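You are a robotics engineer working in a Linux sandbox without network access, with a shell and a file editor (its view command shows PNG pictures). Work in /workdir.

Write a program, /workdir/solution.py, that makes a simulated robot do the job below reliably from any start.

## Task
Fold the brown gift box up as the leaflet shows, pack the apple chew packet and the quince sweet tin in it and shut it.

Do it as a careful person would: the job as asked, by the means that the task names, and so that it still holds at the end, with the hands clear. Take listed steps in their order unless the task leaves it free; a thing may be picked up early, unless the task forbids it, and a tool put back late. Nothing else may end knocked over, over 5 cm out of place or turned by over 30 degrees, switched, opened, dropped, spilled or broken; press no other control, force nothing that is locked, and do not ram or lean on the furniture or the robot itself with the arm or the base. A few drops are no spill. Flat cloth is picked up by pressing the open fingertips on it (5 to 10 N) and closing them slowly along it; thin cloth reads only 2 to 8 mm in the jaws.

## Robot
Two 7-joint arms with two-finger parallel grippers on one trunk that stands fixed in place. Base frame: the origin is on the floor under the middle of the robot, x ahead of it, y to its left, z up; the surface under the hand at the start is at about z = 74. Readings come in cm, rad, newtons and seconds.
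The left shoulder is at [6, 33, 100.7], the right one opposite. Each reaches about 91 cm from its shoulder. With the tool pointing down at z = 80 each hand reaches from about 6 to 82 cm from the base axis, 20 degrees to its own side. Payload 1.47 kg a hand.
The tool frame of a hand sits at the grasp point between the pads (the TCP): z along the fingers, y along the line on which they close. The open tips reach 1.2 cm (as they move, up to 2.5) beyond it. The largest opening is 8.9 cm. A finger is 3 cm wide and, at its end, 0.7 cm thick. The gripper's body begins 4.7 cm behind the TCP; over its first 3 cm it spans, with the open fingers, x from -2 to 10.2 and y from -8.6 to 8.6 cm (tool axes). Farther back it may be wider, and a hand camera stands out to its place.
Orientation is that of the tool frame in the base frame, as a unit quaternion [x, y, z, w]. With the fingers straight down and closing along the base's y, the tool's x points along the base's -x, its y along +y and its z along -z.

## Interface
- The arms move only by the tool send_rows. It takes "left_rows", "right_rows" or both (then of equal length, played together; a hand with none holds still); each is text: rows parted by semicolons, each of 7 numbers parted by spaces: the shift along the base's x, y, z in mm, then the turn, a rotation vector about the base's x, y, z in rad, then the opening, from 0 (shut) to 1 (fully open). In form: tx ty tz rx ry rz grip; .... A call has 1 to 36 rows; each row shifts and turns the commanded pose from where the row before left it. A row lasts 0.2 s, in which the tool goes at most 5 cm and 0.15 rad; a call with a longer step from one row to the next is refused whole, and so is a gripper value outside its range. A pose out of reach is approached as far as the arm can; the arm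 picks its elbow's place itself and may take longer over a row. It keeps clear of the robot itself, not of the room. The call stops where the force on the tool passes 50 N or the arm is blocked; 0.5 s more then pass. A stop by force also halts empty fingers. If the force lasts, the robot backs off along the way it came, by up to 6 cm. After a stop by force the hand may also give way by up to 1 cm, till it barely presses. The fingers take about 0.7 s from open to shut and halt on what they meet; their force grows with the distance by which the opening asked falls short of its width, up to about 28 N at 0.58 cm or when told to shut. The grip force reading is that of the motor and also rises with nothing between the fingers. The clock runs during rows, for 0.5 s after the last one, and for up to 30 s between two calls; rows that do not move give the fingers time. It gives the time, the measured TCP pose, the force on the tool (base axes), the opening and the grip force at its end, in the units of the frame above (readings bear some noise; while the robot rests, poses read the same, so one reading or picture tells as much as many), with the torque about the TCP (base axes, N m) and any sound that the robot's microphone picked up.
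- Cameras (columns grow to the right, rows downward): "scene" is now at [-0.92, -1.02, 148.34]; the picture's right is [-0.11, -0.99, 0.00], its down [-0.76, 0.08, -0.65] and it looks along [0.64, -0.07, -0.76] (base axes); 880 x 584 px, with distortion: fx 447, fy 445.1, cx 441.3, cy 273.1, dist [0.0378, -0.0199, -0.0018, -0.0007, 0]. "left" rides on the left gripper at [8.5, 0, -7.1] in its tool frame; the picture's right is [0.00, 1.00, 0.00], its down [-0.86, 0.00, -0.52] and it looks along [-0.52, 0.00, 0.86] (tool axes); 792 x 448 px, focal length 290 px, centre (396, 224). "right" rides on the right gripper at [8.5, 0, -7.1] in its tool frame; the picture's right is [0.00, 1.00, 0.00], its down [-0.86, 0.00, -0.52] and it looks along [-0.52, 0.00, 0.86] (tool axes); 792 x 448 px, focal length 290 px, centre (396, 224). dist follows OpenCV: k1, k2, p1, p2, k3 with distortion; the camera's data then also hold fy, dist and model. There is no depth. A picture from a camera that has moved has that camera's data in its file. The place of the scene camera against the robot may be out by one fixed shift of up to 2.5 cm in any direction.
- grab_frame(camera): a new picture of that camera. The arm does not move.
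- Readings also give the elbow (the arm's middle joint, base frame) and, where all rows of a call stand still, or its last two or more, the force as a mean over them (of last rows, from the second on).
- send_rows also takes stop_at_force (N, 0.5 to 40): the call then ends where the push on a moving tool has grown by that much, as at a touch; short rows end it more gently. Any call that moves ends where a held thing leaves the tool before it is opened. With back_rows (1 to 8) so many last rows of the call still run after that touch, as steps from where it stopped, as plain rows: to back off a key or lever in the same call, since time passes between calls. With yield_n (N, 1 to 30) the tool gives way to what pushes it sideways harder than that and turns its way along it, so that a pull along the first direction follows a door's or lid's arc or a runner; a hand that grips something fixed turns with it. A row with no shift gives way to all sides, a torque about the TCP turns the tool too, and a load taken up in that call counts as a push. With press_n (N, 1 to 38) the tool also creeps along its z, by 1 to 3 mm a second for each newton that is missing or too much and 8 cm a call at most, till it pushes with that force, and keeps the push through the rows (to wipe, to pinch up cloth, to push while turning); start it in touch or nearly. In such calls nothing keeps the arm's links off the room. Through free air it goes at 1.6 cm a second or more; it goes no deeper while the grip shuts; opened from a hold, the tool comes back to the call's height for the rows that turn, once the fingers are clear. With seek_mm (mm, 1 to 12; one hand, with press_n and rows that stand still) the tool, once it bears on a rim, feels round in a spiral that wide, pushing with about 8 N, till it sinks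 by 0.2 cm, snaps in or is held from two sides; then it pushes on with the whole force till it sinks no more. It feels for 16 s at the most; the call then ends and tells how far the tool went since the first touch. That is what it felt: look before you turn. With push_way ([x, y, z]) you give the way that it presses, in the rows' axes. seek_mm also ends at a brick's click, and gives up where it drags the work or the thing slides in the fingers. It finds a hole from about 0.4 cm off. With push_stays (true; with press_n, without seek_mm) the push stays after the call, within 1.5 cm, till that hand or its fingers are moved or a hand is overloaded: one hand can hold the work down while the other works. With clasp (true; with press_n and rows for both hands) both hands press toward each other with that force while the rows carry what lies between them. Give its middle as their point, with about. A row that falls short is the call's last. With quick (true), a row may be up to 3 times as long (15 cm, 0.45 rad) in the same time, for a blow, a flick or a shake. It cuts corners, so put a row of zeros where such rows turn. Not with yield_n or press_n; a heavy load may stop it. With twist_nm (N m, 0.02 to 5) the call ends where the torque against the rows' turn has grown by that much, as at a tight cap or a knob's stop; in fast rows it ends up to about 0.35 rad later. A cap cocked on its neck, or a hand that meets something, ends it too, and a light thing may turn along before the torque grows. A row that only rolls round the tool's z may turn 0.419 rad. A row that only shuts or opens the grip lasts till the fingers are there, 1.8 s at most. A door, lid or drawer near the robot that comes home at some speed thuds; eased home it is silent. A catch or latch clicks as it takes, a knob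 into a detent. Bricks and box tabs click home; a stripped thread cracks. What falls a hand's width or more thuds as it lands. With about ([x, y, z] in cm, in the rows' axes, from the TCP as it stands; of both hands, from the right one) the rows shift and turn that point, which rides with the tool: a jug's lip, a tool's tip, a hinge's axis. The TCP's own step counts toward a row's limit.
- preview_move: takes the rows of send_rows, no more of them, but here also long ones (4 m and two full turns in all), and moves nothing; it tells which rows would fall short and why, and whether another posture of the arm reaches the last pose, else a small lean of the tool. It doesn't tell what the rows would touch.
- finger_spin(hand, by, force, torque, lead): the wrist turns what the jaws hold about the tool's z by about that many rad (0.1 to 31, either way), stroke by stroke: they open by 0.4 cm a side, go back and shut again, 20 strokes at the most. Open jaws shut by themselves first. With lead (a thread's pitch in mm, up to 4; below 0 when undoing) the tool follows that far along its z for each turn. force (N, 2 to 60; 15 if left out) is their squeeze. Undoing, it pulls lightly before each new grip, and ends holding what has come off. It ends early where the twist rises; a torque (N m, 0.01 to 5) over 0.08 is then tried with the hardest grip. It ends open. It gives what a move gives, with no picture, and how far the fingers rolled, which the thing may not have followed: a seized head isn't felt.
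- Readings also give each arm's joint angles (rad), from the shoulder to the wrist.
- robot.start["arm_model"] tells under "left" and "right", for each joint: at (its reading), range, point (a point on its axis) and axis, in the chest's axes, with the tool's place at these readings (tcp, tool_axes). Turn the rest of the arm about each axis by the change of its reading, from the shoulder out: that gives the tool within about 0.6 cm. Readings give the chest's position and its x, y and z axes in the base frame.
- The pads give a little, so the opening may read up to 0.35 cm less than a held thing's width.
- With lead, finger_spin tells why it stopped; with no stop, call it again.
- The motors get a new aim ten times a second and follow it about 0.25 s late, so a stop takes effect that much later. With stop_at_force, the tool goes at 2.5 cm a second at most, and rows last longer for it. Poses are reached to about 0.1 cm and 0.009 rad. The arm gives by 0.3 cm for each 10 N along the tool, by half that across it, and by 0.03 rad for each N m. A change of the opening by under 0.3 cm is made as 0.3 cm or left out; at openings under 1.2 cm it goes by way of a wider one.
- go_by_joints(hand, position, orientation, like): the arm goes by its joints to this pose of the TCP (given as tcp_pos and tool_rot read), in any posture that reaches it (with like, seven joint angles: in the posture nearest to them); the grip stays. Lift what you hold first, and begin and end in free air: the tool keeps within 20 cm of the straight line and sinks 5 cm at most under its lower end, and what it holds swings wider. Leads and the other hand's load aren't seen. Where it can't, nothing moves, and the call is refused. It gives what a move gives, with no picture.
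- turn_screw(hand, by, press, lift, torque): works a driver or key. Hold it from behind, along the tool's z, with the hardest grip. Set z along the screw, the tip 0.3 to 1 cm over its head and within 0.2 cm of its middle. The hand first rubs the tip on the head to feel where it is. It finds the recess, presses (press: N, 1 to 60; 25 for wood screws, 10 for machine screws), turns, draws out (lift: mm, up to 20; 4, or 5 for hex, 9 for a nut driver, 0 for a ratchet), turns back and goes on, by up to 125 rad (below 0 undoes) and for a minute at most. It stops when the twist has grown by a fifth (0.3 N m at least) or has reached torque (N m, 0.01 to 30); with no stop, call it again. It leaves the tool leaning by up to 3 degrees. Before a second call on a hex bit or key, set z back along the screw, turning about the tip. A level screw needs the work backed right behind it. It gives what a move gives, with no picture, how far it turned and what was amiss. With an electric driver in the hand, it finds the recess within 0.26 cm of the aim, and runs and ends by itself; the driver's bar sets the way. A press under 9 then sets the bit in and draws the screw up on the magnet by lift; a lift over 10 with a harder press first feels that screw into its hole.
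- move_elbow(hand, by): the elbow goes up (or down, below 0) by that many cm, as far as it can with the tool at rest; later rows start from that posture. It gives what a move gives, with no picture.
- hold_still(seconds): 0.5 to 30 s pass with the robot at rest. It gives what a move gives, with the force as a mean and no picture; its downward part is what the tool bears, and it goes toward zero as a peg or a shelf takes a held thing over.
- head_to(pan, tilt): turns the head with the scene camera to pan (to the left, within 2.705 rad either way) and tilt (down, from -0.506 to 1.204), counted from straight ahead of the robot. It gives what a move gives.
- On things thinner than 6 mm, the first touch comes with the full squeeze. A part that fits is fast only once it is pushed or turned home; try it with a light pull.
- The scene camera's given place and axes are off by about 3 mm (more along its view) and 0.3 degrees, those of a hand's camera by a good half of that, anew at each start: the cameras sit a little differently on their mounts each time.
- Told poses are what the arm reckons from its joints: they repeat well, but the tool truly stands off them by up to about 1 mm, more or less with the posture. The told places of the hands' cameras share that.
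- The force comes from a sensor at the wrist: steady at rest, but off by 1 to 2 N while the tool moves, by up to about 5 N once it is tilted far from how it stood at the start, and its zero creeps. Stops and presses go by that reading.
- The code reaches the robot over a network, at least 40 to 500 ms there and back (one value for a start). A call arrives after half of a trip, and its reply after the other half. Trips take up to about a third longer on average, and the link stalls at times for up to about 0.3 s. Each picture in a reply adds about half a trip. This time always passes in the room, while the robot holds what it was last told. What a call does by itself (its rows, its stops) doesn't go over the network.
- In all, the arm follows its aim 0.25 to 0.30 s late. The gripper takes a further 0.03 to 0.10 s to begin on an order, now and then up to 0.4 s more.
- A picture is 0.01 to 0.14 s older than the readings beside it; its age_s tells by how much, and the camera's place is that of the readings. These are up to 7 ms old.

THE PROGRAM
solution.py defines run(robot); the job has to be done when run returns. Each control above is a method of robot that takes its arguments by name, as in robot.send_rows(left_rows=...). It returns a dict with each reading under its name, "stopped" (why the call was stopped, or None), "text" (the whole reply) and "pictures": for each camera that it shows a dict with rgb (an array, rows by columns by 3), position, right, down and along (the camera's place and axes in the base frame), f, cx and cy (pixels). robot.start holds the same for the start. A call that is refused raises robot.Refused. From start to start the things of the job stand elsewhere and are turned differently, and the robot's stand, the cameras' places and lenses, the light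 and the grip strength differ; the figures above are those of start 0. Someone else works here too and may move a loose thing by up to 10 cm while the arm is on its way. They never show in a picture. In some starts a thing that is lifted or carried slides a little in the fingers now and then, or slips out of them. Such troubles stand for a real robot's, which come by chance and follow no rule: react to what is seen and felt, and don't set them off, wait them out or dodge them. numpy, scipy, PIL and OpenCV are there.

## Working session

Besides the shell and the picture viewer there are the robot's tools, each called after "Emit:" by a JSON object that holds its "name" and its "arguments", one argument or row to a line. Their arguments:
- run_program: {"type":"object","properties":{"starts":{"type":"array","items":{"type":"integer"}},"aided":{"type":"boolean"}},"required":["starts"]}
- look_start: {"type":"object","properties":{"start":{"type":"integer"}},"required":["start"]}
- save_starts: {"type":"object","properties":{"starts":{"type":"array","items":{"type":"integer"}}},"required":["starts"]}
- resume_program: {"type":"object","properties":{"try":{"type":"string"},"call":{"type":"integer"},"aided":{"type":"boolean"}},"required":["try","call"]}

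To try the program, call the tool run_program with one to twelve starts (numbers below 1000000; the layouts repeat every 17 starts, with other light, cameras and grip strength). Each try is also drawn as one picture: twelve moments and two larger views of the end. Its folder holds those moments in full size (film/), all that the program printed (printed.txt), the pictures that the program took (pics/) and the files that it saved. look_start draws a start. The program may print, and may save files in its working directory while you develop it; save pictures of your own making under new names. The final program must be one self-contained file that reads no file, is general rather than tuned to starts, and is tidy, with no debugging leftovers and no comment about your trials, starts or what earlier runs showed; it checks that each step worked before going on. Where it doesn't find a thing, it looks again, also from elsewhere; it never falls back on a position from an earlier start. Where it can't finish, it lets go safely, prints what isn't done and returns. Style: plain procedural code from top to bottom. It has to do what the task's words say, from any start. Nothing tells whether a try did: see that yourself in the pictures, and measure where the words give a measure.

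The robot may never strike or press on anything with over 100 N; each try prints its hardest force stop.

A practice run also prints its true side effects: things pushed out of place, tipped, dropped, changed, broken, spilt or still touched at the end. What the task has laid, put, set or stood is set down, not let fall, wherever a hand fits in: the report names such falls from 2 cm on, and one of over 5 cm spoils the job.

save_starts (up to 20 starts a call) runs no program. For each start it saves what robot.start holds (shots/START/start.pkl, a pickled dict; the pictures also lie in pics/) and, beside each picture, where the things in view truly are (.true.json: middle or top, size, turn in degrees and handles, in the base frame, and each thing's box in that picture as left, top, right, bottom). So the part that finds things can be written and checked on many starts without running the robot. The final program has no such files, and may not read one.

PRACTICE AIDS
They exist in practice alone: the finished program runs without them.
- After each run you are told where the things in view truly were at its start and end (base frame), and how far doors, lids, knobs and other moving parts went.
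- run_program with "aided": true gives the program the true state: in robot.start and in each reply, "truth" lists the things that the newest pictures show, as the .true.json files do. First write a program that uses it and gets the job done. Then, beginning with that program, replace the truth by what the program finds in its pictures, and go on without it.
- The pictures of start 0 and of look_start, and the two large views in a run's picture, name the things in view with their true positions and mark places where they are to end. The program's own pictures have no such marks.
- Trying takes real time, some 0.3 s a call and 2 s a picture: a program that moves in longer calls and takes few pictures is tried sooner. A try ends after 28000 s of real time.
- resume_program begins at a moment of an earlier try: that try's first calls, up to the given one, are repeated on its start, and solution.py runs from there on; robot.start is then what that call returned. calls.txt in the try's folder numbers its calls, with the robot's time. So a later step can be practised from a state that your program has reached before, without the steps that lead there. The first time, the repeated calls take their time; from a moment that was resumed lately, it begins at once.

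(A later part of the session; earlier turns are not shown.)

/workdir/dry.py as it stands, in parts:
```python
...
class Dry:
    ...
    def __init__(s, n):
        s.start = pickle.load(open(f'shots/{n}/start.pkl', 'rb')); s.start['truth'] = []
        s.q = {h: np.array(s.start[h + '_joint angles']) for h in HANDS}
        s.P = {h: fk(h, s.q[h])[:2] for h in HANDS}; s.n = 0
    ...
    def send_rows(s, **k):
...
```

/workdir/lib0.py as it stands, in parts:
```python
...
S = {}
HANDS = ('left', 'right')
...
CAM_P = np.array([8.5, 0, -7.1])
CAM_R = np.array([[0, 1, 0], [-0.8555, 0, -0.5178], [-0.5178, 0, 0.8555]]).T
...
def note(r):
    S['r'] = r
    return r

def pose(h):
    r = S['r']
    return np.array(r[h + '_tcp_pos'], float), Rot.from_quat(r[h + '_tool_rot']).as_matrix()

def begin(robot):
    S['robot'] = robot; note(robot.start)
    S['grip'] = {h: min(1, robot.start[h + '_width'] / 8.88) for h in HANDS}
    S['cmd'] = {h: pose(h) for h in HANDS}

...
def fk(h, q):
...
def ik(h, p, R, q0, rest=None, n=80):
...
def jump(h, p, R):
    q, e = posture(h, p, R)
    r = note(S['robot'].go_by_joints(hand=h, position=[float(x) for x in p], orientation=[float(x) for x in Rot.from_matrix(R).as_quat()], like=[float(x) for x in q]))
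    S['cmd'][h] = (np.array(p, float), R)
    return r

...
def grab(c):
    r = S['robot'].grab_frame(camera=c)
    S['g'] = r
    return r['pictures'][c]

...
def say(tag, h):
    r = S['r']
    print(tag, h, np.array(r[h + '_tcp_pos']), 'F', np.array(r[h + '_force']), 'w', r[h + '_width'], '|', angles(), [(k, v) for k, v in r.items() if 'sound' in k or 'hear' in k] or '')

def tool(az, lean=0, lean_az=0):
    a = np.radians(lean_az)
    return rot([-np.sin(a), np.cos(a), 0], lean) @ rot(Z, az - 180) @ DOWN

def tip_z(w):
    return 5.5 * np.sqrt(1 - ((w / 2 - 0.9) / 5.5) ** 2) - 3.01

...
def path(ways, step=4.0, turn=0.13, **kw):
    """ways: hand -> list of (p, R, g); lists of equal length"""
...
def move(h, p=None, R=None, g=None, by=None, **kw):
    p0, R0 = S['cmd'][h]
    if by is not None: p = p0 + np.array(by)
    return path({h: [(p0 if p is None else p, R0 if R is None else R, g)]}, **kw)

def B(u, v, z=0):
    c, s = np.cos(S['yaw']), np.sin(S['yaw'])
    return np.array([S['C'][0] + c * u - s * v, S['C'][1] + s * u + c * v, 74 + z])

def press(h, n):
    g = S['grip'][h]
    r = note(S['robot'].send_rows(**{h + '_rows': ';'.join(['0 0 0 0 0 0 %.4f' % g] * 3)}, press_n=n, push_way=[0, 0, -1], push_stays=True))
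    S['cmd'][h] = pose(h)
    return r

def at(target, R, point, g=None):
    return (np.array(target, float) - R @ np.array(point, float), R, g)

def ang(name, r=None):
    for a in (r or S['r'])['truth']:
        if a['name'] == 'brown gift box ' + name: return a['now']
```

```bash
cd /workdir; cat > e3.py <<'EOF'
def run(robot):
    begin(robot)
    S['C'] = [55.8, -1.7]; S['yaw'] = 0
    RL = tool(0, 32, 65); RR = tool(180)
    jump('left', [52, 30, 100], tool(0))
    jump('right', [45, -25, 100], tool(90))
    grab('scene')
    move('right', R=tool(135))
    F = np.array([-1.5, 0, tip_z(0)])
    path({'left': [(B(2, -2, 7.5), RL, 0)], 'right': [at(B(-13, -2.5, 5), RR, F, 0)]})
    r = move('left', by=[0, 0, -4.5]); 
    press('left', 28); say('press', 'left')
    S['C'] = [56.2, -1.8]
    go = lambda *a, **k: path({'right': list(a)}, **k)
    go(at(B(-12.5, -2.5, 1), RR, F), at(B(-12.3, -2.5, -.03), RR, F), at(B(-11.6, -2.5, -.05), RR, F), step=.5); say('bite', 'right')
    def M():
        r = S['r']; f = -np.array(r['right_force']); t = np.radians(ang('front wall') or 0)
        return 6.26 * (f[0] * np.sin(t) + f[2] * np.cos(t))
    def pushed(d, n, way):
        r = note(robot.send_rows(right_rows=';'.join(['%f %f %f 0 0 0 0' % tuple(np.array(d) * 10 / n)] * n), press_n=11, push_way=way))
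        S['cmd']['right'] = pose('right'); say('M %.1f' % M(), 'right')
    pushed([0, 0, 0], 3, [1, 0, 0])
    last = 0
    for a in (5, 10, 15, 20, 25, 30, 40):
        a0, a1 = np.radians([last, a]); last = a
        pushed([6.26 * (np.cos(a0) - np.cos(a1)), 0, 6.26 * (np.sin(a1) - np.sin(a0))], 4, [float(np.cos(a0)), 0, -float(np.sin(a0))])
    move('right', by=[-2, 0, 0], step=.3); say('free', 'right')
    note(robot.hold_still(seconds=5)); say('5s', 'right')
    if (ang('front wall') or 0) < 6: return
    def P(a):
        rad = 6.2; a = np.radians(a)
        return at(B(-5.32 - rad * np.cos(a) - .15 * np.sin(a), -2.5, rad * np.sin(a) + .15 - .15 * np.cos(a) - .55), RR, F)
    last = ang('front wall')
    go(at(B(-13.5, -2.5, 2), RR, F), at(B(-13.5, -2.5, .1), RR, F))
    for a in (last, 30, 40, 50, 60, 50, 40, 30, 60, 75, 90, 80, 70, 60, 50, 70, 90):
        go(*[P(b) for b in np.linspace(last, a, 4)[1:]]); last = a
        say('a %g M %.1f' % (a, M()), 'right')
    for d in (1, 1, 1):
        move('right', by=[d, 0, -d * .4]); say('on', 'right')
    for d in (1, 1, 1, 2):
        move('right', by=[-d, 0, 0]); say('back', 'right')
    note(robot.hold_still(seconds=10)); say('10s', 'right')
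EOF
python3 - <<'EOF'
s=open('/workdir/lib0.py').read()
s=s.replace("    print(tag, h, np.array(r[h + '_tcp_pos']), 'F', np.array(r[h + '_force']), 'w', r[h + '_width'], '|'","    print(tag, h[0], np.array(r[h + '_tcp_pos']), 'F', np.array(r[h + '_force']), '|'")
open('/workdir/lib0.py','w').write(s)
EOF
cat lib0.py e3.py > solution.py; python3 dry.py 8 >/dev/null
```

```text
(no output)
```

Emit:
{"name": "run_program", "arguments": {
  "starts": [8],
  "aided": true
}}

```text
start 8: the program ran to its end; ended at 75 s after 44 calls; force stops 0; side effects: gift box is still touched; picture: runs/012_start8/film.png
truly, at the start (base frame, cm): brown gift box middle [55.8, -1.7, 74.1], turned -90.0 degrees; apple chew packet middle [68.6, -42.4, 74.9], turned -47.0 degrees; brown gift box inside top [56.2, -1.7, 74.3], turned -90.0 degrees; quince sweet tin middle [63.2, 31.4, 74.9], turned 92.0 degrees
truly, at the end (base frame, cm): brown gift box middle [57.0, -2.0, 74.1], turned -90.0 degrees; apple chew packet middle [68.6, -42.4, 74.9], turned -47.0 degrees; quince sweet tin middle [63.2, 31.4, 74.9], turned 92.0 degrees; brown gift box front wall middle [48.7, -1.9, 74.9], turned to 14.4 degrees (shut 90.0, open 0.0); brown gift box back wall middle [65.4, -2.0, 74.2], turned to 0.0 degrees (shut 90.0, open 0.0); brown gift box right outer wall middle [56.9, -13.9, 74.2], turned to 0.0 degrees (shut 90.0, open 0.0); brown gift box right front ear middle [48.7, -12.8, 74.9], turned to 0.0 degrees (shut 90.0, open 0.0); brown gift box right back ear middle [65.2, -12.9, 74.2], turned to 0.1 degrees (shut 90.0, open 0.0); brown gift box right wall top middle [56.9, -17.2, 74.2], turned to -0.0 degrees (shut 90.0, open 0.0); brown gift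 box left outer wall middle [57.1, 9.9, 74.2], turned to 0.0 degrees (shut 90.0, open 0.0); brown gift box left back ear middle [65.4, 8.8, 74.2], turned to 0.0 degrees (shut 90.0, open 0.0); brown gift box left front ear middle [48.8, 9.0, 74.9], turned to 0.0 degrees (shut 90.0, open 0.0); brown gift box lid middle [73.7, -2.1, 74.2], turned to -0.0 degrees (shut 90.0, open 0.0); brown gift box right inner wall middle [56.8, -20.6, 74.2], turned to -0.0 degrees (shut 90.0, open 0.0); brown gift box left wall top middle [57.1, 13.3, 74.2], turned to 0.0 degrees (shut 90.0, open 0.0); brown gift box left lid wing middle [73.8, 7.9, 74.2], turned to 0.0 degrees (shut 90.0, open 0.0)
truly, parts that move: brown gift box left inner wall turns from 90 (shut) to 0 (open) degrees: 0 at the start, 0 to 0 on the way, 0 at the end; brown gift box left wall top turns from 90 (shut) to 0 (open) degrees: 0 at the start, 0 to 0 on the way, 0 at the end; brown gift box left outer wall turns from 90 (shut) to 0 (open) degrees: -0 at the start, -0 to 0.1 on the way, 0 at the end; brown gift box left front ear turns from 90 (shut) to 0 (open) degrees: -0 at the start, -0 to -0 on the way, 0 at the end; brown gift box left back ear turns from 90 (shut) to 0 (open) degrees: 0 at the start, 0 to 0 on the way, 0 at the end; brown gift box left lid wing turns from 90 (shut) to 0 (open) degrees: 0 at the start, 0 to 0 on the way, 0 at the end; brown gift box front wall turns from 90 (shut) to 0 (open) degrees: 0 at the start, 0 to 39.7 on the way, 14.4 at the end; brown gift box back wall turns from 90 (shut) to 0 (open) degrees: -0 at the start, -0 to -0 on the way, 0 at the end
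91 -4.42 77.61] F [ 0.4 -0.2  0.1] | box [57.0, -1.9, 74.1] -90.0 t0, front wall=14.4 
a 30 M -0.8 r [44.51 -4.36 79.13] F [0.5 0.2 0. ] | box [57.0, -1.9, 74.1] -90.0 t0, front wall=14.4 
a 40 M -1.4 r [45.11 -4.31 80.05] F [0.1 0.5 0.2] | box [57.0, -1.9, 74.1] -90.0 t0, front wall=14.4 
a 50 M -1.4 r [45.83 -4.36 80.82] F [-0.3 -0.1  0.3] | box [57.0, -2.0, 74.1] -90.0 t0, front wall=14.4 
a 60 M -1.8 r [46.74 -4.37 81.48] F [ 0.  -0.1  0.3] | box [57.0, -2.0, 74.1] -90.0 t0, front wall=14.4 
a 50 M -0.0 r [45.85 -4.36 80.89] F [0.  0.2 0. ] | box [57.0, -2.0, 74.1] -90.0 t0, front wall=14.4 
a 40 M -1.8 r [45.06 -4.36 80.06] F [ 0.  -0.1  0.3] | box [57.0, -2.0, 74.1] -90.0 t0, front wall=14.4 
a 30 M -1.2 r [44.43 -4.33 79.13] F [0.  0.3 0.2] | box [57.0, -2.0, 74.1] -90.0 t0, front wall=14.4 
a 60 M -0.8 r [46.69 -4.37 81.43] F [0.1 0.1 0.1] | box [57.0, -2.0, 74.1] -90.0 t0, front wall=14.4 
a 75 M -2.6 r [48.23 -4.35 82.12] F [0.1 0.3 0.4] | box [57.0, -2.0, 74.1] -90.0 t0, front wall=14.4 
a 90 M -2.4 r [49.75 -4.35 82.36] F [0.4 0.2 0.3] | box [57.0, -2.0, 74.1] -90.0 t0, front wall=14.4 
a 80 M 1.4 r [48.71 -4.37 82.21] F [ 0.3  0.6 -0.3] | box [57.0, -2.0, 74.1] -90.0 t0, front wall=14.4 
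a 70 M -0.5 r [47.64 -4.31 81.98] F [-0.1  0.3  0.1] | box [57.0, -2.0, 74.1] -90.0 t0, front wall=14.4 
a 60 M 1.1 r [46.68 -4.32 81.47] F [ 0.1  0.2 -0.2] | box [57.0, -2.0, 74.1] -90.0 t0, front wall=14.4 
a 50 M -0.0 r [45.8  -4.36 80.87] F [0.  0.2 0. ] | box [57.0, -2.0, 74.1] -90.0 t0, front wall=14.4 
a 70 M -0.2 r [47.68 -4.35 81.94] F [0.1 0.3 0. ] | box [57.0, -2.0, 74.1] -90.0 t0, front wall=14.4 
a 90 M -0.6 r [49.79 -4.33 82.35] F [0.  0.1 0.1] | box [57.0, -2.0, 74.1] -90.0 t0, front wall=14.4 
on r [50.79 -4.36 81.99] F [-0.2  0.5  0.4] | box [57.0, -2.0, 74.1] -90.0 t0, front wall=14.4 
on r [51.82 -4.36 81.61] F [-0.2  0.5 -0.1] | box [57.0, -2.0, 74.1] -90.0 t0, front wall=14.4 
on r [52.81 -4.4  81.23] F [ 0.1 -0.1  0. ] | box [57.0, -2.0, 74.1] -90.0 t0, front wall=14.4 
back r [51.79 -4.35 81.21] F [0.  0.  0.3] | box [57.0, -2.0, 74.1] -90.0 t0, front wall=14.4 
back r [50.78 -4.38 81.18] F [0.2 0.2 0.2] | box [57.0, -2.0, 74.1] -90.0 t0, front wall=14.4 
back r [49.8  -4.38 81.19] F [ 0.1 -0.1  0.1] | box [57.0, -2.0, 74.1] -90.0 t0, front wall=14.4 
back r [47.78 -4.32 81.18] F [0.1 0.2 0.3] | box [57.0, -2.0, 74.1] -90.0 t0, front wall=14.4 
10s r [47.79 -4.32 81.15] F [0.  0.2 0.3] | box [57.0, -2.0, 74.1] -90.0 t0, front wall=14.4
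```

```bash
cd /workdir; head -15 runs/012_start8/printed.txt
```

```text
press l [58.05 -3.82 76.74] F [-6.5  4.6 21.8] | box [56.1, -1.8, 74.1] -90.0 t0 
bite r [43.1  -4.33 76.46] F [0.1 0.1 0.1] | box [56.1, -1.9, 74.1] -90.0 t0 
M -20.0 r [43.57 -4.2  76.43] F [-8.4  0.4  3.2] | box [56.6, -1.9, 74.1] -90.0 t0 
M 4.9 r [43.78 -4.28 76.67] F [-9.6  0.2 -0.4] | box [56.8, -1.9, 74.1] -90.0 t0, front wall=2.3 
M 13.9 r [43.99 -4.23 77.18] F [-9.5 -0.1 -1.1] | box [56.9, -1.9, 74.1] -90.0 t0, front wall=6.8 
M 19.1 r [44.09 -4.26 77.63] F [-10.2   0.2  -1.1] | box [56.9, -1.9, 74.1] -90.0 t0, front wall=11.1 
M 25.1 r [44.19 -4.24 78.09] F [-12.1   0.3  -0.8] | box [56.9, -1.9, 74.1] -90.0 t0, front wall=15.5 
M 26.4 r [44.43 -4.25 78.73] F [-13.3  -0.3   0.8] | box [57.0, -1.9, 74.1] -90.0 t0, front wall=21.9 
M 24.0 r [44.69 -4.25 79.28] F [-11.5  -0.9   1.7] | box [57.0, -1.9, 74.1] -90.0 t0, front wall=27.7 
M 25.3 r [45.37 -4.24 80.37] F [-10.9  -0.6   3.8] | box [57.0, -1.9, 74.1] -90.0 t0, front wall=39.7 
free r [43.96 -4.3  80.52] F [0.8 0.2 0.4] | box [57.0, -1.9, 74.1] -90.0 t0, front wall=14.4 
5s r [43.92 -4.29 80.54] F [0.5 0.2 0.4] | box [57.0, -1.9, 74.1] -90.0 t0, front wall=14.4 
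a 14.4 M -1.2 r [43.91 -4.42 77.61] F [ 0.4 -0.2  0.1] | box [57.0, -1.9, 74.1] -90.0 t0, front wall=14.4 
a 30 M -0.8 r [44.51 -4.36 79.13] F [0.5 0.2 0. ] | box [57.0, -1.9, 74.1] -90.0 t0, front wall=14.4 
a 40 M -1.4 r [45.11 -4.31 80.05] F [0.1 0.5 0.2] | box [57.0, -1.9, 74.1] -90.0 t0, front wall=14.4 
```

```bash
cd /workdir
python3 -c "
import json,numpy as np,collections
np.set_printoptions(precision=3,suppress=True)
acc=collections.defaultdict(list)
for i in range(17):
    seen={}
    for c in ['scene','right','left']:
        for t in json.load(open(f'shots/{i}/pics/000_{c}.true.json'))['things']: seen[t['name'][15:]]=t
    b=seen['']; C=np.array(b['centre'][:2])
    num=0
    for s in ('outer wall','inner wall','wall top','front ear'):
        if 'left '+s in seen and 'right '+s in seen:
            d=np.array(seen['left '+s]['centre'][:2])-seen['right '+s]['centre'][:2]; num+=complex(d[1],-d[0])*np.hypot(*d)
    yaw=np.angle(num) if num else np.radians(b['yaw']+90)
    R=np.array([[np.cos(yaw),np.sin(yaw)],[-np.sin(yaw),np.cos(yaw)]])
    for n,t in seen.items():
        if 'pivot' in t:
            k=n.replace('left ','').replace('right ',''); sg=np.array([1,-1 if 'right' in n else 1])
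            acc[k].append(np.r_[sg*(R@(np.array(t['pivot'][:2])-C)),t['pivot'][2],sg*(R@(np.array(t['centre'][:2])-C)),t['centre'][2]])
for k,v in acc.items(): print(k,len(v),np.mean(v,0),np.std(v,0).max().round(2))
"
```

```text
front ear 28 [-8.527  8.496 74.1   -8.311 10.862 74.1  ] 0.05
inner wall 20 [-0.001 15.625 74.1   -0.014 18.618 74.1  ] 0.05
wall top 21 [-0.003 14.94  74.1   -0.003 15.288 74.1  ] 0.05
outer wall 27 [-0.01   8.838 74.1   -0.    11.907 74.1  ] 0.04
front wall 15 [-5.404  0.015 74.1   -8.423 -0.004 74.1  ] 0.05
back ear 22 [ 8.52   8.495 74.1    8.318 10.875 74.1  ] 0.04
back wall 15 [ 5.418  0.004 74.1    8.464 -0.003 74.1  ] 0.05
lid wing 12 [16.583  7.709 74.1   16.786  9.95  74.1  ] 0.06
lid 5 [11.517 -0.008 74.1   16.764  0.01  74.1  ] 0.06
```

```bash
cd /workdir
cat > rep.py <<'EOF'
"""Own rough replica (from measurements) of the blank and the two grippers, with the robot's calls."""
import sys, pickle, json, runpy, numpy as np, mujoco, cv2, time
from scipy.spatial import ConvexHull
from lib0 import fk, ik, HANDS, Rot, rot, X, Y, Z, CAM_P, CAM_R
T = 0.28
def mir(p): return [(u, -v) for u, v in p]
def sym(p): return p + mir(p)[::-1]
EAR = [(5.68, 8.495), (11.33, 8.495), (11.15, 11.0), (9.75, 13.5), (6.0, 13.5), (5.68, 13.15)]
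WING = [(11.78, 7.71), (21.5, 7.71), (19.7, 13.0), (16.3, 13.0), (14.8, 12.0), (13.4, 10.7), (12.3, 9.4), (11.9, 8.5)]
# name, parent, pivot(u,v), axis(u,v), polygons, crease length
PAN = [('base', None, (0, 0), None, [sym([(-5.41, 7.93), (5.41, 7.93)])] + [f([(a, 7.93), (b, 7.93), (b, 8.38), (a, 8.38)]) for f in (list, mir) for a, b in ((-5.41, -3.95), (-1.7, 1.7), (3.95, 5.41))] + [f([(-5.41, 8.38), (5.41, 8.38), (5.41, 8.84), (-5.41, 8.84)]) for f in (list, mir)], 0),
       ('front wall', 'base', (-5.41, 0), (0, 1), [f([(-5.41, 1.1), (-11.58, 1.1), (-11.58, 8.495), (-5.41, 8.495)]) for f in (list, mir)] + [sym([(-5.41, 1.1), (-10.5, 1.1)])], 17),
       ('back wall', 'base', (5.41, 0), (0, -1), [sym([(5.41, 8.495), (11.52, 8.495)])], 17),
       ('lid', 'back wall', (11.52, 0), (0, -1), [sym([(11.52, 7.71), (22.03, 7.71)])], 15.4),
       ('tuck flap', 'lid', (22.03, 0), (0, -1), [sym([(22.03, 7.3), (25.6, 7.3), (26.7, 6.9), (27.4, 6.1), (27.6, 5.2)])], 14.6)]
for n, f, s in (('left ', list, 1), ('right ', mir, -1)):
    PAN += [(n + 'front ear', 'front wall', (0, s * 8.495), (s, 0), [f([(-u, v) for u, v in EAR])], 5.65),
            (n + 'back ear', 'back wall', (0, s * 8.495), (s, 0), [f(EAR)], 5.65),
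            (n + 'lid wing', 'lid', (0, s * 7.71), (s, 0), [f(WING)], 9.7),
            (n + 'outer wall', 'base', (0, s * 8.84), (s, 0), [f([(-5.55, 8.84), (5.55, 8.84), (5.55, 14.94), (-5.55, 14.94)])], 10.8),
            (n + 'wall top', n + 'outer wall', (0, s * 14.94), (s, 0), [f([(-5.17, 14.94), (5.17, 14.94), (5.15, 15.625), (-5.15, 15.625)])], 10.3),
            (n + 'inner wall', n + 'wall top', (0, s * 15.625), (s, 0), [f([(-5.15, 15.625), (5.15, 15.625), (4.82, 21.55), (-4.82, 21.55)])] + [f([(k * 1.9, 21.55), (k * 3.75, 21.55), (k * 3.6, 21.72), (k * 2.05, 21.72)]) for k in (1, -1)], 10.3)]
def hull3(pts): return np.array(pts, float)
def prism(yz, hx): return [(x, y, z) for y, z in yz for x in (-hx, hx)]
def disc(y, z, r): return [(y + r * np.cos(a), z + r * np.sin(a)) for a in np.arange(8) * np.pi / 4]
def boxp(x0, x1, y0, y1, z0, z1): return [(x, y, z) for x in (x0, x1) for y in (y0, y1) for z in (z0, z1)]
def ring(rx, ry, z): return [(rx * np.sign(np.cos(a)) * abs(np.cos(a)) ** .6, ry * np.sign(np.sin(a)) * abs(np.sin(a)) ** .6, z) for a in (np.arange(12) + .5) * np.pi / 6]
def cyl(r, z0, z1): return [(r * np.cos(a), r * np.sin(a), z) for a in np.arange(10) * np.pi / 5 for z in (z0, z1)]
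class Sim:
    class Refused(Exception): pass
    def __init__(s, n=8, box=None, edge=None, mu=0.6, mut=0.4, soft=1.0, yld=19, init=None):
        st = pickle.load(open(f'shots/{n}/start.pkl', 'rb')); tr = {t['name']: t for t in json.load(open(f'shots/{n}/pics/000_scene.true.json'))['things']}
        b = tr['brown gift box']; box = box or (b['centre'][0], b['centre'][1], b['yaw'] + 90); s.edge = edge or (45 if n % 17 in (2, 3) else 40)
        s.meshes = {}; s.cols = {}
        def G(name, pts, col, extra=''):
            s.meshes[name] = np.array(pts, float) / 100; s.cols[name] = col
            return f'<geom name="{name}" type="mesh" mesh="{name}" {extra}/>'
        def panel(name, pp):
            nm, par, pv, ax, polys, L = next(p for p in PAN if p[0] == name)
            if par is None: x = f'<body name="base" pos="{box[0]/100} {box[1]/100} {.74+T/200}" euler="0 0 {box[2]}"><freejoint/>'
            else:
                k = 1.25 * soft * L / 17 * 57.3 / 100
                lo, hi = (-10, 100) if 'top' in nm else (-100, 175)
                x = f'<body name="{nm}" pos="{(pv[0]-pp[0])/100} {(pv[1]-pp[1])/100} 0"><joint name="{nm}" axis="{ax[0]} {ax[1]} 0" stiffness="{k}" damping="{k*.02}" armature="2e-5" frictionloss="{.017*soft*L/17}" range="{lo} {hi}" solreffriction="0.004 1" solimpfriction=".99 .999 .001"/>'
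            for i, p in enumerate(polys):
                x += G(f'{nm}#{i}', [(u - pv[0], v - pv[1], z) for u, v in p for z in (-T / 2, T / 2)], (200, 165, 110) if 'inner' not in nm and 'ear' not in nm else (215, 140, 90) if 'ear' in nm else (190, 180, 100), f'density="170" friction="{mut}"')
            for p in PAN:
                if p[1] == nm: x += panel(p[0], pv)
            return x + '</body>'
        w = panel('base', (0, 0)); eq = ''; act = ''
        for nm, key, col in (('packet', 'apple chew packet', (60, 160, 60)), ('tin', 'quince sweet tin', (230, 200, 30))):
            t = tr[key]; a, c, h = np.array(t['size']) / 2
            w += f'<body name="{nm}" pos="{t["centre"][0]/100} {t["centre"][1]/100} .749" euler="0 0 {t["yaw"]}"><freejoint/>' + G(nm, boxp(-a, a, -c, c, -h, h), col, 'mass=".05" friction=".5"') + '</body>'
        for hi, h in enumerate(HANDS):
            ex = f'priority="1" friction="{mu}" contype="{2<<hi}" conaffinity="{1|(4>>hi)}" mass="0.01"'
            q = Rot.from_quat(st[h + '_tool_rot']).as_quat()[[3, 0, 1, 2]]; p = np.array(st[h + '_tcp_pos']) / 100
            w += f'<body name="{h}" gravcomp="1" pos="{p[0]} {p[1]} {p[2]}" quat="{q[0]} {q[1]} {q[2]} {q[3]}"><joint name="{h}" type="free"/><inertial pos="0 0 0" mass="1" diaginertia=".005 .005 .005"/>'
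            w += G(h + ':body', ring(1.8, 4.4, -4.7) + ring(2.1, 5.2, -6) + ring(3.4, 4.3, -15), (235, 235, 235), ex) + G(h + ':wrist', cyl(4, -15, -29), (220, 220, 220), ex)
            w += G(h + ':plug', boxp(-5.8, -2.5, -1.6, 1.6, -12.6, -8), (70, 70, 70), ex) + G(h + ':cam', [(x, y, z) for x, z in ((7, -7.4), (9.3, -6.2), (11, -8.9), (8.8, -10.2)) for y in (-1.6, 1.6)], (70, 70, 70), ex)
            w += G(h + ':stalk', [(x, y, z) for x, z in ((3, -11.9), (3, -13), (8.4, -9.6), (7.8, -8.6)) for y in (-.6, .6)], (70, 70, 70), ex)
            for k in (1, -1):
                m = lambda pts: [(x, k * y, z) for x, y, z in pts]; f = f'{h}{k}'
                w += f'<body gravcomp="1" pos="0 {k*.035} -.0907"><joint name="{f}a" axis="{k} 0 0" armature=".002" damping=".15" range="-1 50"/>' + G(f + ':knuckle', m(prism(disc(0, 0, .5) + [(5.1, 2.2), (4.9, 1.8)] + disc(3.55, 4.2, .5), .6)), (50, 50, 50), ex)
                w += f'<body gravcomp="1" pos="0 {k*.03547} .04204"><joint name="{f}b" axis="{-k} 0 0" armature=".002"/>' + G(f + ':bracket', m(prism(disc(0, 0, .55) + disc(-1.5, 1.5, .55) + [(-1.35, 2.3)], .95)), (50, 50, 50), ex)
                w += G(f + ':rib', m(boxp(-.8, .8, -2.12, -1.35, 1.5, 5.35)), (50, 50, 50), ex) + G(f + ':pad', m(boxp(-1.5, 1.5, -2.6, -2.12, 2.25, 6.06)), (30, 30, 90), ex) + '</body></body>'
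                w += f'<body gravcomp="1" pos="0 {k*.02} -.0757"><joint name="{f}c" axis="{k} 0 0" armature=".002"/>' + G(f + ':link', m(prism(disc(0, 0, .5) + disc(3.55, 4.2, .55), 1.5)), (50, 50, 50), ex) + '</body>'
                for j in 'abc':
                    if (k, j) != (1, 'a'): eq += f'<joint joint1="{f}{j}" joint2="{h}1a" solref=".002 1" solimp=".99 .999 .001"/>'
            act += f'<position name="{h}" joint="{h}1a" kp="55" forcerange="-2.9 2.9"/>'
            w += '</body>'
        ms = ''.join(f'<mesh name="{n}" vertex="{" ".join("%.6f" % x for x in p.ravel())}"/>' for n, p in s.meshes.items())
        xml = f'''<mujoco><option timestep="0.001" integrator="implicitfast" cone="elliptic" impratio="10"><flag multiccd="enable"/></option>
        <default><geom solref="0.003 1" solimp="0.98 0.999 0.0005"/></default><asset>{ms}</asset><worldbody>
        <geom name="table" type="box" size=".4 .62 .02" pos="{s.edge/100+.4} 0 .72" friction="{mut}"/><geom name="leaflet" type="box" size=".002 .22 .16" euler="0 25 0" pos="{s.edge/100+.555} 0 .885"/>{w}</worldbody><equality>{eq}</equality><actuator>{act}</actuator></mujoco>'''
        s.m = m = mujoco.MjModel.from_xml_string(xml); s.d = d = mujoco.MjData(m)
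        s.names = [p[0] for p in PAN[1:]]; s.qa = np.array([m.joint(n).qposadr[0] for n in s.names]); s.yld = np.radians(yld)
        for n, a in (init or {}).items(): d.qpos[m.joint(n).qposadr[0]] = m.qpos_spring[m.joint(n).qposadr[0]] = np.radians(a)
        s.hb = {h: m.body(h).id for h in HANDS}; s.hd = {h: m.joint(h).dofadr[0] for h in HANDS}
        for h in HANDS: m.dof_damping[s.hd[h]:s.hd[h] + 3] = 120; m.dof_damping[s.hd[h] + 3:s.hd[h] + 6] = .8
        mujoco.mj_forward(m, d)
        s.cmd = {h: s.pose(h) for h in HANDS}; s.aim = {h: s.pose(h) for h in HANDS}; s.g = {h: 1. for h in HANDS}; s.ga = dict(s.g); s.F = {h: np.zeros(3) for h in HANDS}; s.Mo = dict(s.F)
        s.q = {h: np.array(st[h + '_joint angles']) for h in HANDS}; s.stay = {}; s.n = 0; s.shots = []; s.hits = {}; s.maxa = {}
        s.gn = [m.geom(i).name for i in range(m.ngeom)]; s.st = st; s.start = s.out(); s.start['pictures'] = st['pictures']
    def pose(s, h): return s.d.xpos[s.hb[h]] * 100, s.d.xmat[s.hb[h]].reshape(3, 3).copy()
    def width(s, h): return 2 * (0.9 + 5.5 * np.sin(0.7008 - s.d.joint(h + '1a').qpos[0]))
    def tick(s):
        """10 ms"""
        m, d = s.m, s.d
        for h in HANDS:
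            s.ga[h] += np.clip(s.g[h] - s.ga[h], -.0143, .0143)
            d.actuator(h).ctrl = 0.7008 - np.arcsin((s.ga[h] * 4.445 - .9) / 5.5) + (.05 if s.ga[h] < 1e-3 else 0)
            if h in s.stay:
                n, way = s.stay[h]; s.cmd[h] = (s.cmd[h][0] + way * np.clip(.002 * (n + s.F[h] @ way), -.016, .016), s.cmd[h][1])
            p, R = s.aim[h]; s.aim[h] = (p + (s.cmd[h][0] - p) * .15, Rot.from_rotvec(Rot.from_matrix(s.cmd[h][1] @ R.T).as_rotvec() * .15).as_matrix() @ R)
        for i in range(2):
            for h in HANDS:
                p, R = s.pose(h); e = s.aim[h][0] - p; z = R[:, 2]; E = s.aim[h][1] @ R.T
                f = 45 * e - 20 * z * (e @ z); t = 16.5 * np.array([E[2, 1] - E[1, 2], E[0, 2] - E[2, 0], E[1, 0] - E[0, 1]])
                d.xfrc_applied[s.hb[h]] = np.r_[f, t]; s.F[h] = -(f - 120 * d.qvel[s.hd[h]:s.hd[h] + 3]); s.Mo[h] = -t
            mujoco.mj_step(m, d, 5)
            q = d.qpos[s.qa]; m.qpos_spring[s.qa] = np.clip(m.qpos_spring[s.qa], q - s.yld, q + s.yld)
    def watch(s):
        for c in s.d.contact:
            a, b = s.gn[c.geom1], s.gn[c.geom2]
            for x, y in ((a, b), (b, a)):
                if ':' in x and (':' in y or x.split(':')[1] not in ('pad', 'rib') or y == 'leaflet'): s.hits[(x, y.split('#')[0])] = 1; break
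    def out(s, stopped=None):
        s.n += 1; d = s.d; r = {'stopped': stopped, 'text': '', 'clock': d.time, 'pictures': {}, 'head pan, tilt': [0, .87]}
        if s.hits: print('  [rep] call', s.n, 'HITS', ' '.join(a + '>' + b for a, b in s.hits)); s.hits = {}
        for h in HANDS:
            p, R = s.pose(h)
            r.update({h + '_tcp_pos': p.round(2).tolist(), h + '_tool_rot': Rot.from_matrix(R).as_quat().tolist(), h + '_force': s.F[h].round(1).tolist(), h + '_mean force': s.F[h].round(2).tolist(), h + '_moment': s.Mo[h].round(2).tolist(), h + '_width': round(s.width(h), 2), h + '_grip_force': abs(d.actuator(h).force[0]) * 9.6, h + '_joint angles': s.q[h].tolist()})
        tr = []
        for b, n, off in (('base', 'brown gift box', -90), ('packet', 'apple chew packet', 0), ('tin', 'quince sweet tin', 0)):
            R = d.body(b).xmat.reshape(3, 3); tr.append({'name': n, 'centre': (d.body(b).xpos * 100).round(2).tolist(), 'yaw': round(np.degrees(np.arctan2(R[1, 0], R[0, 0])) + off, 1), 'tilt': round(np.degrees(np.arccos(min(1, R[2, 2]))))})
        for n, a in zip(s.names, d.qpos[s.qa]): tr.append({'name': 'brown gift box ' + n, 'now': round(np.degrees(a), 1)})
        r['truth'] = tr
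        return r
    def links(s, h):
        p, R, P, A = fk(h, s.q[h]); return [(P[0], P[3], 6), (P[3], P[4], 5.5), (P[4], P[6] - R[:, 2] * 9.7, 5), (P[6] - R[:, 2] * 9.7, P[6], 4.2), (P[6], p - R[:, 2] * 8, 3.5)]
    def arms(s, hs):
        for h in hs:
            q, e = ik(h, *s.cmd[h], s.q[h], n=10); P = fk(h, q)[2]; st = np.linalg.norm(P[4] - P[0])
            if e > 3e-3 or st > 63.8: s.hits[(h, 'reach')] = 1
            if abs(q[6]) > 2.97 or abs(q[6] - s.q[h][6]) > 3: s.hits[(h, 'j7')] = 1
            s.q[h] = q
        t = np.linspace(0, 1, 7)[:, None]; L = [[(a + t * (b - a), r) for a, b, r in s.links(h)] for h in HANDS]
        for i, (A, ra) in enumerate(L[0]):
            for j, (Bq, rb) in enumerate(L[1]):
                if np.linalg.norm(A[:, None] - Bq[None], axis=2).min() < ra + rb + 1: s.hits[('left link%d' % i, 'right link%d' % j)] = 1
        for h, l in zip(HANDS, L):
            for i, (A, r) in enumerate(l[:4]):
                if ((A[:, 2] - r < 75) & (A[:, 0] + r > s.edge)).any(): s.hits[(h + ' link%d' % i, 'table')] = 1
    def send_rows(s, left_rows=None, right_rows=None, stop_at_force=None, press_n=None, push_way=None, push_stays=False, **k):
        rows = {h: np.array([r.split() for r in t.split(';')], float) for h, t in (('left', left_rows), ('right', right_rows)) if t}
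        for h, a in rows.items():
            assert len(a) <= 36 and np.linalg.norm(a[:, :3], axis=1).max() <= 50.01 and np.linalg.norm(a[:, 3:6], axis=1).max() <= .1501
            s.stay.pop(h, None)
            if press_n: s.stay[h] = (press_n, np.array(push_way, float) / np.linalg.norm(push_way) if push_way else s.cmd[h][1][:, 2])
        F0 = {h: s.F[h].copy() for h in rows}; stopped = None
        for i in range(len(a)):
            n = 20 if not stop_at_force else int(max(20, max(np.linalg.norm(rows[h][i, :3]) for h in rows) * 4))
            for j in range(n):
                for h in rows:
                    r = rows[h][i]; s.g[h] = r[6]; p, R = s.cmd[h]; s.cmd[h] = (p + r[:3] / 10 / n, Rot.from_rotvec(r[3:6] / n).as_matrix() @ R)
                    if np.linalg.norm(s.F[h]) > 50: stopped = 'force'
                    if stop_at_force and r[:3].any() and -(s.F[h] - F0[h]) @ r[:3] / np.linalg.norm(r[:3]) > stop_at_force: stopped = 'touch'
                if stopped: break
                s.tick()
                if j % 5 == 0: s.watch()
            s.arms(rows)
            if stopped:
                for h in rows: s.cmd[h] = s.pose(h)
                break
        for j in range(50): s.tick()
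        s.watch()
        if press_n and not push_stays:
            for h in rows: s.stay.pop(h)
        return s.out(stopped)
    def hold_still(s, seconds):
        for j in range(int(min(seconds, 1) * 100)): s.tick()
        return s.out()
    def go_by_joints(s, hand, position, orientation, like=None):
        h = hand; s.stay.pop(h, None); s.cmd[h] = s.aim[h] = (np.array(position, float), Rot.from_quat(orientation).as_matrix())
        a = s.m.joint(h).qposadr[0]; s.d.qpos[a:a + 7] = np.r_[np.array(position) / 100, np.array(orientation)[[3, 0, 1, 2]]]; mujoco.mj_forward(s.m, s.d)
        s.q[h], e = ik(h, *s.cmd[h], like)
        if e > 1e-3: s.hits[(h, 'jump reach')] = 1
        return s.hold_still(.2)
    def head_to(s, **k): return s.out()
    def move_elbow(s, **k): return s.out()
    def grab_frame(s, camera):
        r = s.out(); r['pictures'] = {camera: s.st['pictures'][camera]}; return r
    def draw(s, eye, at, f=900, W=400, H=330):
        eye = np.array(eye, float); z = np.array(at) - eye; z /= np.linalg.norm(z); x = np.cross(z, Z); x /= np.linalg.norm(x); y = np.cross(z, x); C = np.stack([x, y, z])
        im = np.full((H, W, 3), 245, np.uint8); zb = np.zeros((H, W)); m, d = s.m, s.d; yy, xx = np.mgrid[:H, :W]; ids = np.full((H, W), -1)
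        obj = [(np.array(boxp(s.edge, s.edge + 45, -40, 40, 72, 74), float), (170, 185, 200))]
        for n, col in s.cols.items():
            g = m.geom(n); k = g.dataid[0]; V = m.mesh_vert[m.mesh_vertadr[k]:m.mesh_vertadr[k] + m.mesh_vertnum[k]]
            obj.append(((V @ d.geom_xmat[g.id].reshape(3, 3).T + d.geom_xpos[g.id]) * 100, col))
        for i, (V, col) in enumerate(obj):
            Hh = ConvexHull(V); c = (V - eye) @ C.T
            if c[:, 2].min() < 5: continue
            uv = c[:, :2] / c[:, 2:] * f + [W / 2, H / 2]
            for t, e in zip(Hh.simplices, Hh.equations):
                if e[:3] @ eye + e[3] <= 1e-6: continue
                a = np.clip(np.floor(uv[t].min(0)).astype(int), 0, [W, H]); b = np.clip(np.ceil(uv[t].max(0)).astype(int) + 1, 0, [W, H])
                if (b <= a).any(): continue
                k = np.zeros((b - a)[::-1], np.uint8); cv2.fillConvexPoly(k, ((uv[t] - a) * 16).astype(np.int32), 1, 8, 4); sl = np.s_[a[1]:b[1], a[0]:b[0]]
                nc = C @ e[:3]; iz = -(nc[0] * (xx[sl] - W / 2) / f + nc[1] * (yy[sl] - H / 2) / f + nc[2]) / (e[:3] @ eye + e[3]); iz = np.minimum(iz, 1 / c[t, 2].min())
                k = (k > 0) & (iz > zb[sl]); zb[sl][k] = iz[k]; ids[sl][k] = i; im[sl][k] = np.array(col) * (.7 + .3 * e[:3] @ [-.5, .33, .8])
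        im[1:, 1:][(ids[1:, 1:] != ids[:-1, 1:]) | (ids[1:, 1:] != ids[1:, :-1])] //= 2
        return im
    def snap(s, tag='', views=((-70, -25, 45),), zc=8, f=900):
        c = s.d.body('base').xpos * 100 + [2, 0, zc]
        for v in views:
            im = s.draw(c + v, c, f); cv2.putText(im, tag, (4, 14), 0, .5, (200, 0, 0), 1); s.shots.append(im)
    def sheet(s, path='tmp/rep.png', cols=4):
        if not s.shots: return
        a = s.shots + [s.shots[0] * 0] * (-len(s.shots) % cols)
        cv2.imwrite(path, np.vstack([np.hstack(a[i:i + cols]) for i in range(0, len(a), cols)])[:, :, ::-1])
if __name__ == '__main__':
    sim = Sim(int(sys.argv[1]), **eval('dict(%s)' % (sys.argv[2] if len(sys.argv) > 2 else ''))); t = time.time()
    try: runpy.run_path('solution.py')['run'](sim)
    finally: sim.sheet(); print('sim %.0f s in %.0f s' % (sim.d.time, time.time() - t))
EOF
cat >> lib0.py <<'EOF'

def snap(*a, **k):
    if type(S['robot']).__name__ == 'Sim': S['robot'].snap(*a, **k)
EOF
cat lib0.py e3.py > solution.py; echo "    snap('end')" >> solution.py; python3 rep.py 8 | cut -c1-130
```

```text
press l [57.81 -3.62 76.8 ] F [-3.2 -4.3 28. ] | box [55.8, -1.7, 74.14] -90.0 t0 
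bite r [42.81 -4.3  76.41] F [-12.9   0.2   1.2] | box [55.87, -1.68, 74.14] -90.0 t0 
M -7.0 r [42.82 -4.3  76.41] F [-11.    0.2   1.1] | box [55.88, -1.68, 74.15] -90.0 t0 
M 6.0 r [42.84 -4.3  76.9 ] F [-11.    0.1  -0.1] | box [55.89, -1.68, 74.15] -90.0 t0, front wall=4.5 
M 12.0 r [42.9  -4.3  77.45] F [-11.    0.1  -0.1] | box [55.89, -1.68, 74.15] -90.0 t0, front wall=9.5 
M 18.2 r [43.01 -4.3  77.98] F [-11.2   0.1  -0.1] | box [55.9, -1.68, 74.15] -90.0 t0, front wall=14.5 
M 23.9 r [43.17 -4.3  78.51] F [-11.2   0.1  -0.1] | box [55.91, -1.68, 74.15] -90.0 t0, front wall=19.4 
M 23.3 r [43.39 -4.3  79.05] F [-11.3   0.1   1. ] | box [55.92, -1.68, 74.15] -90.0 t0, front wall=24.2 
M 0.5 r [45.03 -4.3  78.98] F [ 0.2 -0.  -0.1] | box [55.93, -1.68, 74.14] -90.0 t0, front wall=6.9 
M 0.5 r [47.46 -4.3  78.85] F [ 0.2 -0.  -0.1] | box [55.93, -1.68, 74.14] -90.0 t0, front wall=6.5 
free r [45.56 -4.3  78.77] F [-0. -0.  0.] | box [55.93, -1.68, 74.14] -90.0 t0, front wall=6.4 
5s r [45.56 -4.3  78.77] F [-0. -0. -0.] | box [55.93, -1.68, 74.14] -90.0 t0, front wall=6.3 
a 6.3 M 2.1 r [42.98 -4.3  76.52] F [-14.4   0.1   1.4] | box [56.02, -1.68, 74.14] -90.0 t0, front wall=6.9 
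a 30 M 25.0 r [43.79 -4.3  78.99] F [-11.4   0.    2.2] | box [56.04, -1.68, 74.15] -90.0 t0, front wall=31 
a 40 M 24.5 r [44.43 -4.3  79.91] F [-9.1  0.   2.8] | box [56.05, -1.68, 74.15] -90.0 t0, front wall=41.4 
a 50 M 24.6 r [45.22 -4.3  80.7 ] F [-7.2 -0.   2.8] | box [56.05, -1.68, 74.15] -90.0 t0, front wall=51.8 
a 60 M 25.1 r [46.12 -4.3  81.34] F [-6.1 -0.   2.9] | box [56.05, -1.68, 74.15] -90.0 t0, front wall=61.8 
a 50 M 12.4 r [45.28 -4.3  80.69] F [-4.5 -0.   2.6] | box [56.05, -1.68, 74.15] -90.0 t0, front wall=52.5 
a 40 M 1.2 r [44.62 -4.3  79.82] F [-0.8  0.   0.5] | box [56.05, -1.68, 74.15] -90.0 t0, front wall=44.1 
a 30 M 0.0 r [44.04 -4.3  78.9 ] F [-0. -0. -0.] | box [56.05, -1.68, 74.15] -90.0 t0, front wall=43.4 
a 60 M 25.2 r [46.14 -4.3  81.27] F [-5.2  0.   1.2] | box [56.05, -1.68, 74.15] -90.0 t0, front wall=62 
a 75 M 24.3 r [47.63 -4.3  81.97] F [-4.5  0.   2.2] | box [56.06, -1.68, 74.15] -90.0 t0, front wall=77 
a 90 M 28.0 r [49.24 -4.3  82.21] F [-4.4  0.   2. ] | box [56.06, -1.68, 74.15] -90.0 t0, front wall=92.2 
a 80 M 11.4 r [48.21 -4.3  82.06] F [-2.  -0.   1.2] | box [56.06, -1.68, 74.15] -90.0 t0, front wall=82.5 
a 70 M 0.0 r [47.22 -4.3  81.71] F [-0. -0. -0.] | box [56.06, -1.68, 74.15] -90.0 t0, front wall=74.1 
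a 60 M 0.0 r [46.25 -4.3  81.23] F [-0. -0. -0.] | box [56.06, -1.68, 74.15] -90.0 t0, front wall=73.6 
a 50 M 0.0 r [45.38 -4.3  80.59] F [-0. -0. -0.] | box [56.06, -1.68, 74.15] -90.0 t0, front wall=73.4 
a 70 M -0.0 r [47.22 -4.3  81.71] F [0. 0. 0.] | box [56.06, -1.68, 74.15] -90.0 t0, front wall=73.3 
a 90 M 26.8 r [49.24 -4.3  82.12] F [-4.3  0.  -0.3] | box [56.06, -1.68, 74.15] -90.0 t0, front wall=92.2 
on r [50.25 -4.3  81.88] F [-3.8 -0.   3.7] | box [56.07, -1.67, 74.15] -90.0 t0, front wall=102.9 
on r [51.27 -4.3  81.51] F [-3.  -0.   4.4] | box [56.07, -1.67, 74.15] -90.0 t0, front wall=114.4 
on r [52.24 -4.3  81.02] F [-4.4  0.   2.2] | box [56.07, -1.67, 74.14] -90.0 t0, front wall=125.9 
back r [51.3  -4.3  81.03] F [-1.5 -0.   2.4] | box [56.08, -1.67, 74.15] -90.0 t0, front wall=117 
back r [50.33 -4.3  80.93] F [-0.  0. -0.] | box [56.08, -1.67, 74.14] -90.0 t0, front wall=108.1 
back r [49.33 -4.3  80.93] F [-0. -0.  0.] | box [56.08, -1.67, 74.14] -90.0 t0, front wall=107.7 
back r [47.33 -4.3  80.93] F [-0. -0.  0.] | box [56.08, -1.67, 74.15] -90.0 t0, front wall=107.5 
10s r [47.33 -4.3  80.93] F [-0. -0. -0.] | box [56.08, -1.67, 74.14] -90.0 t0, front wall=107.2 
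sim 49 s in 17 s
```

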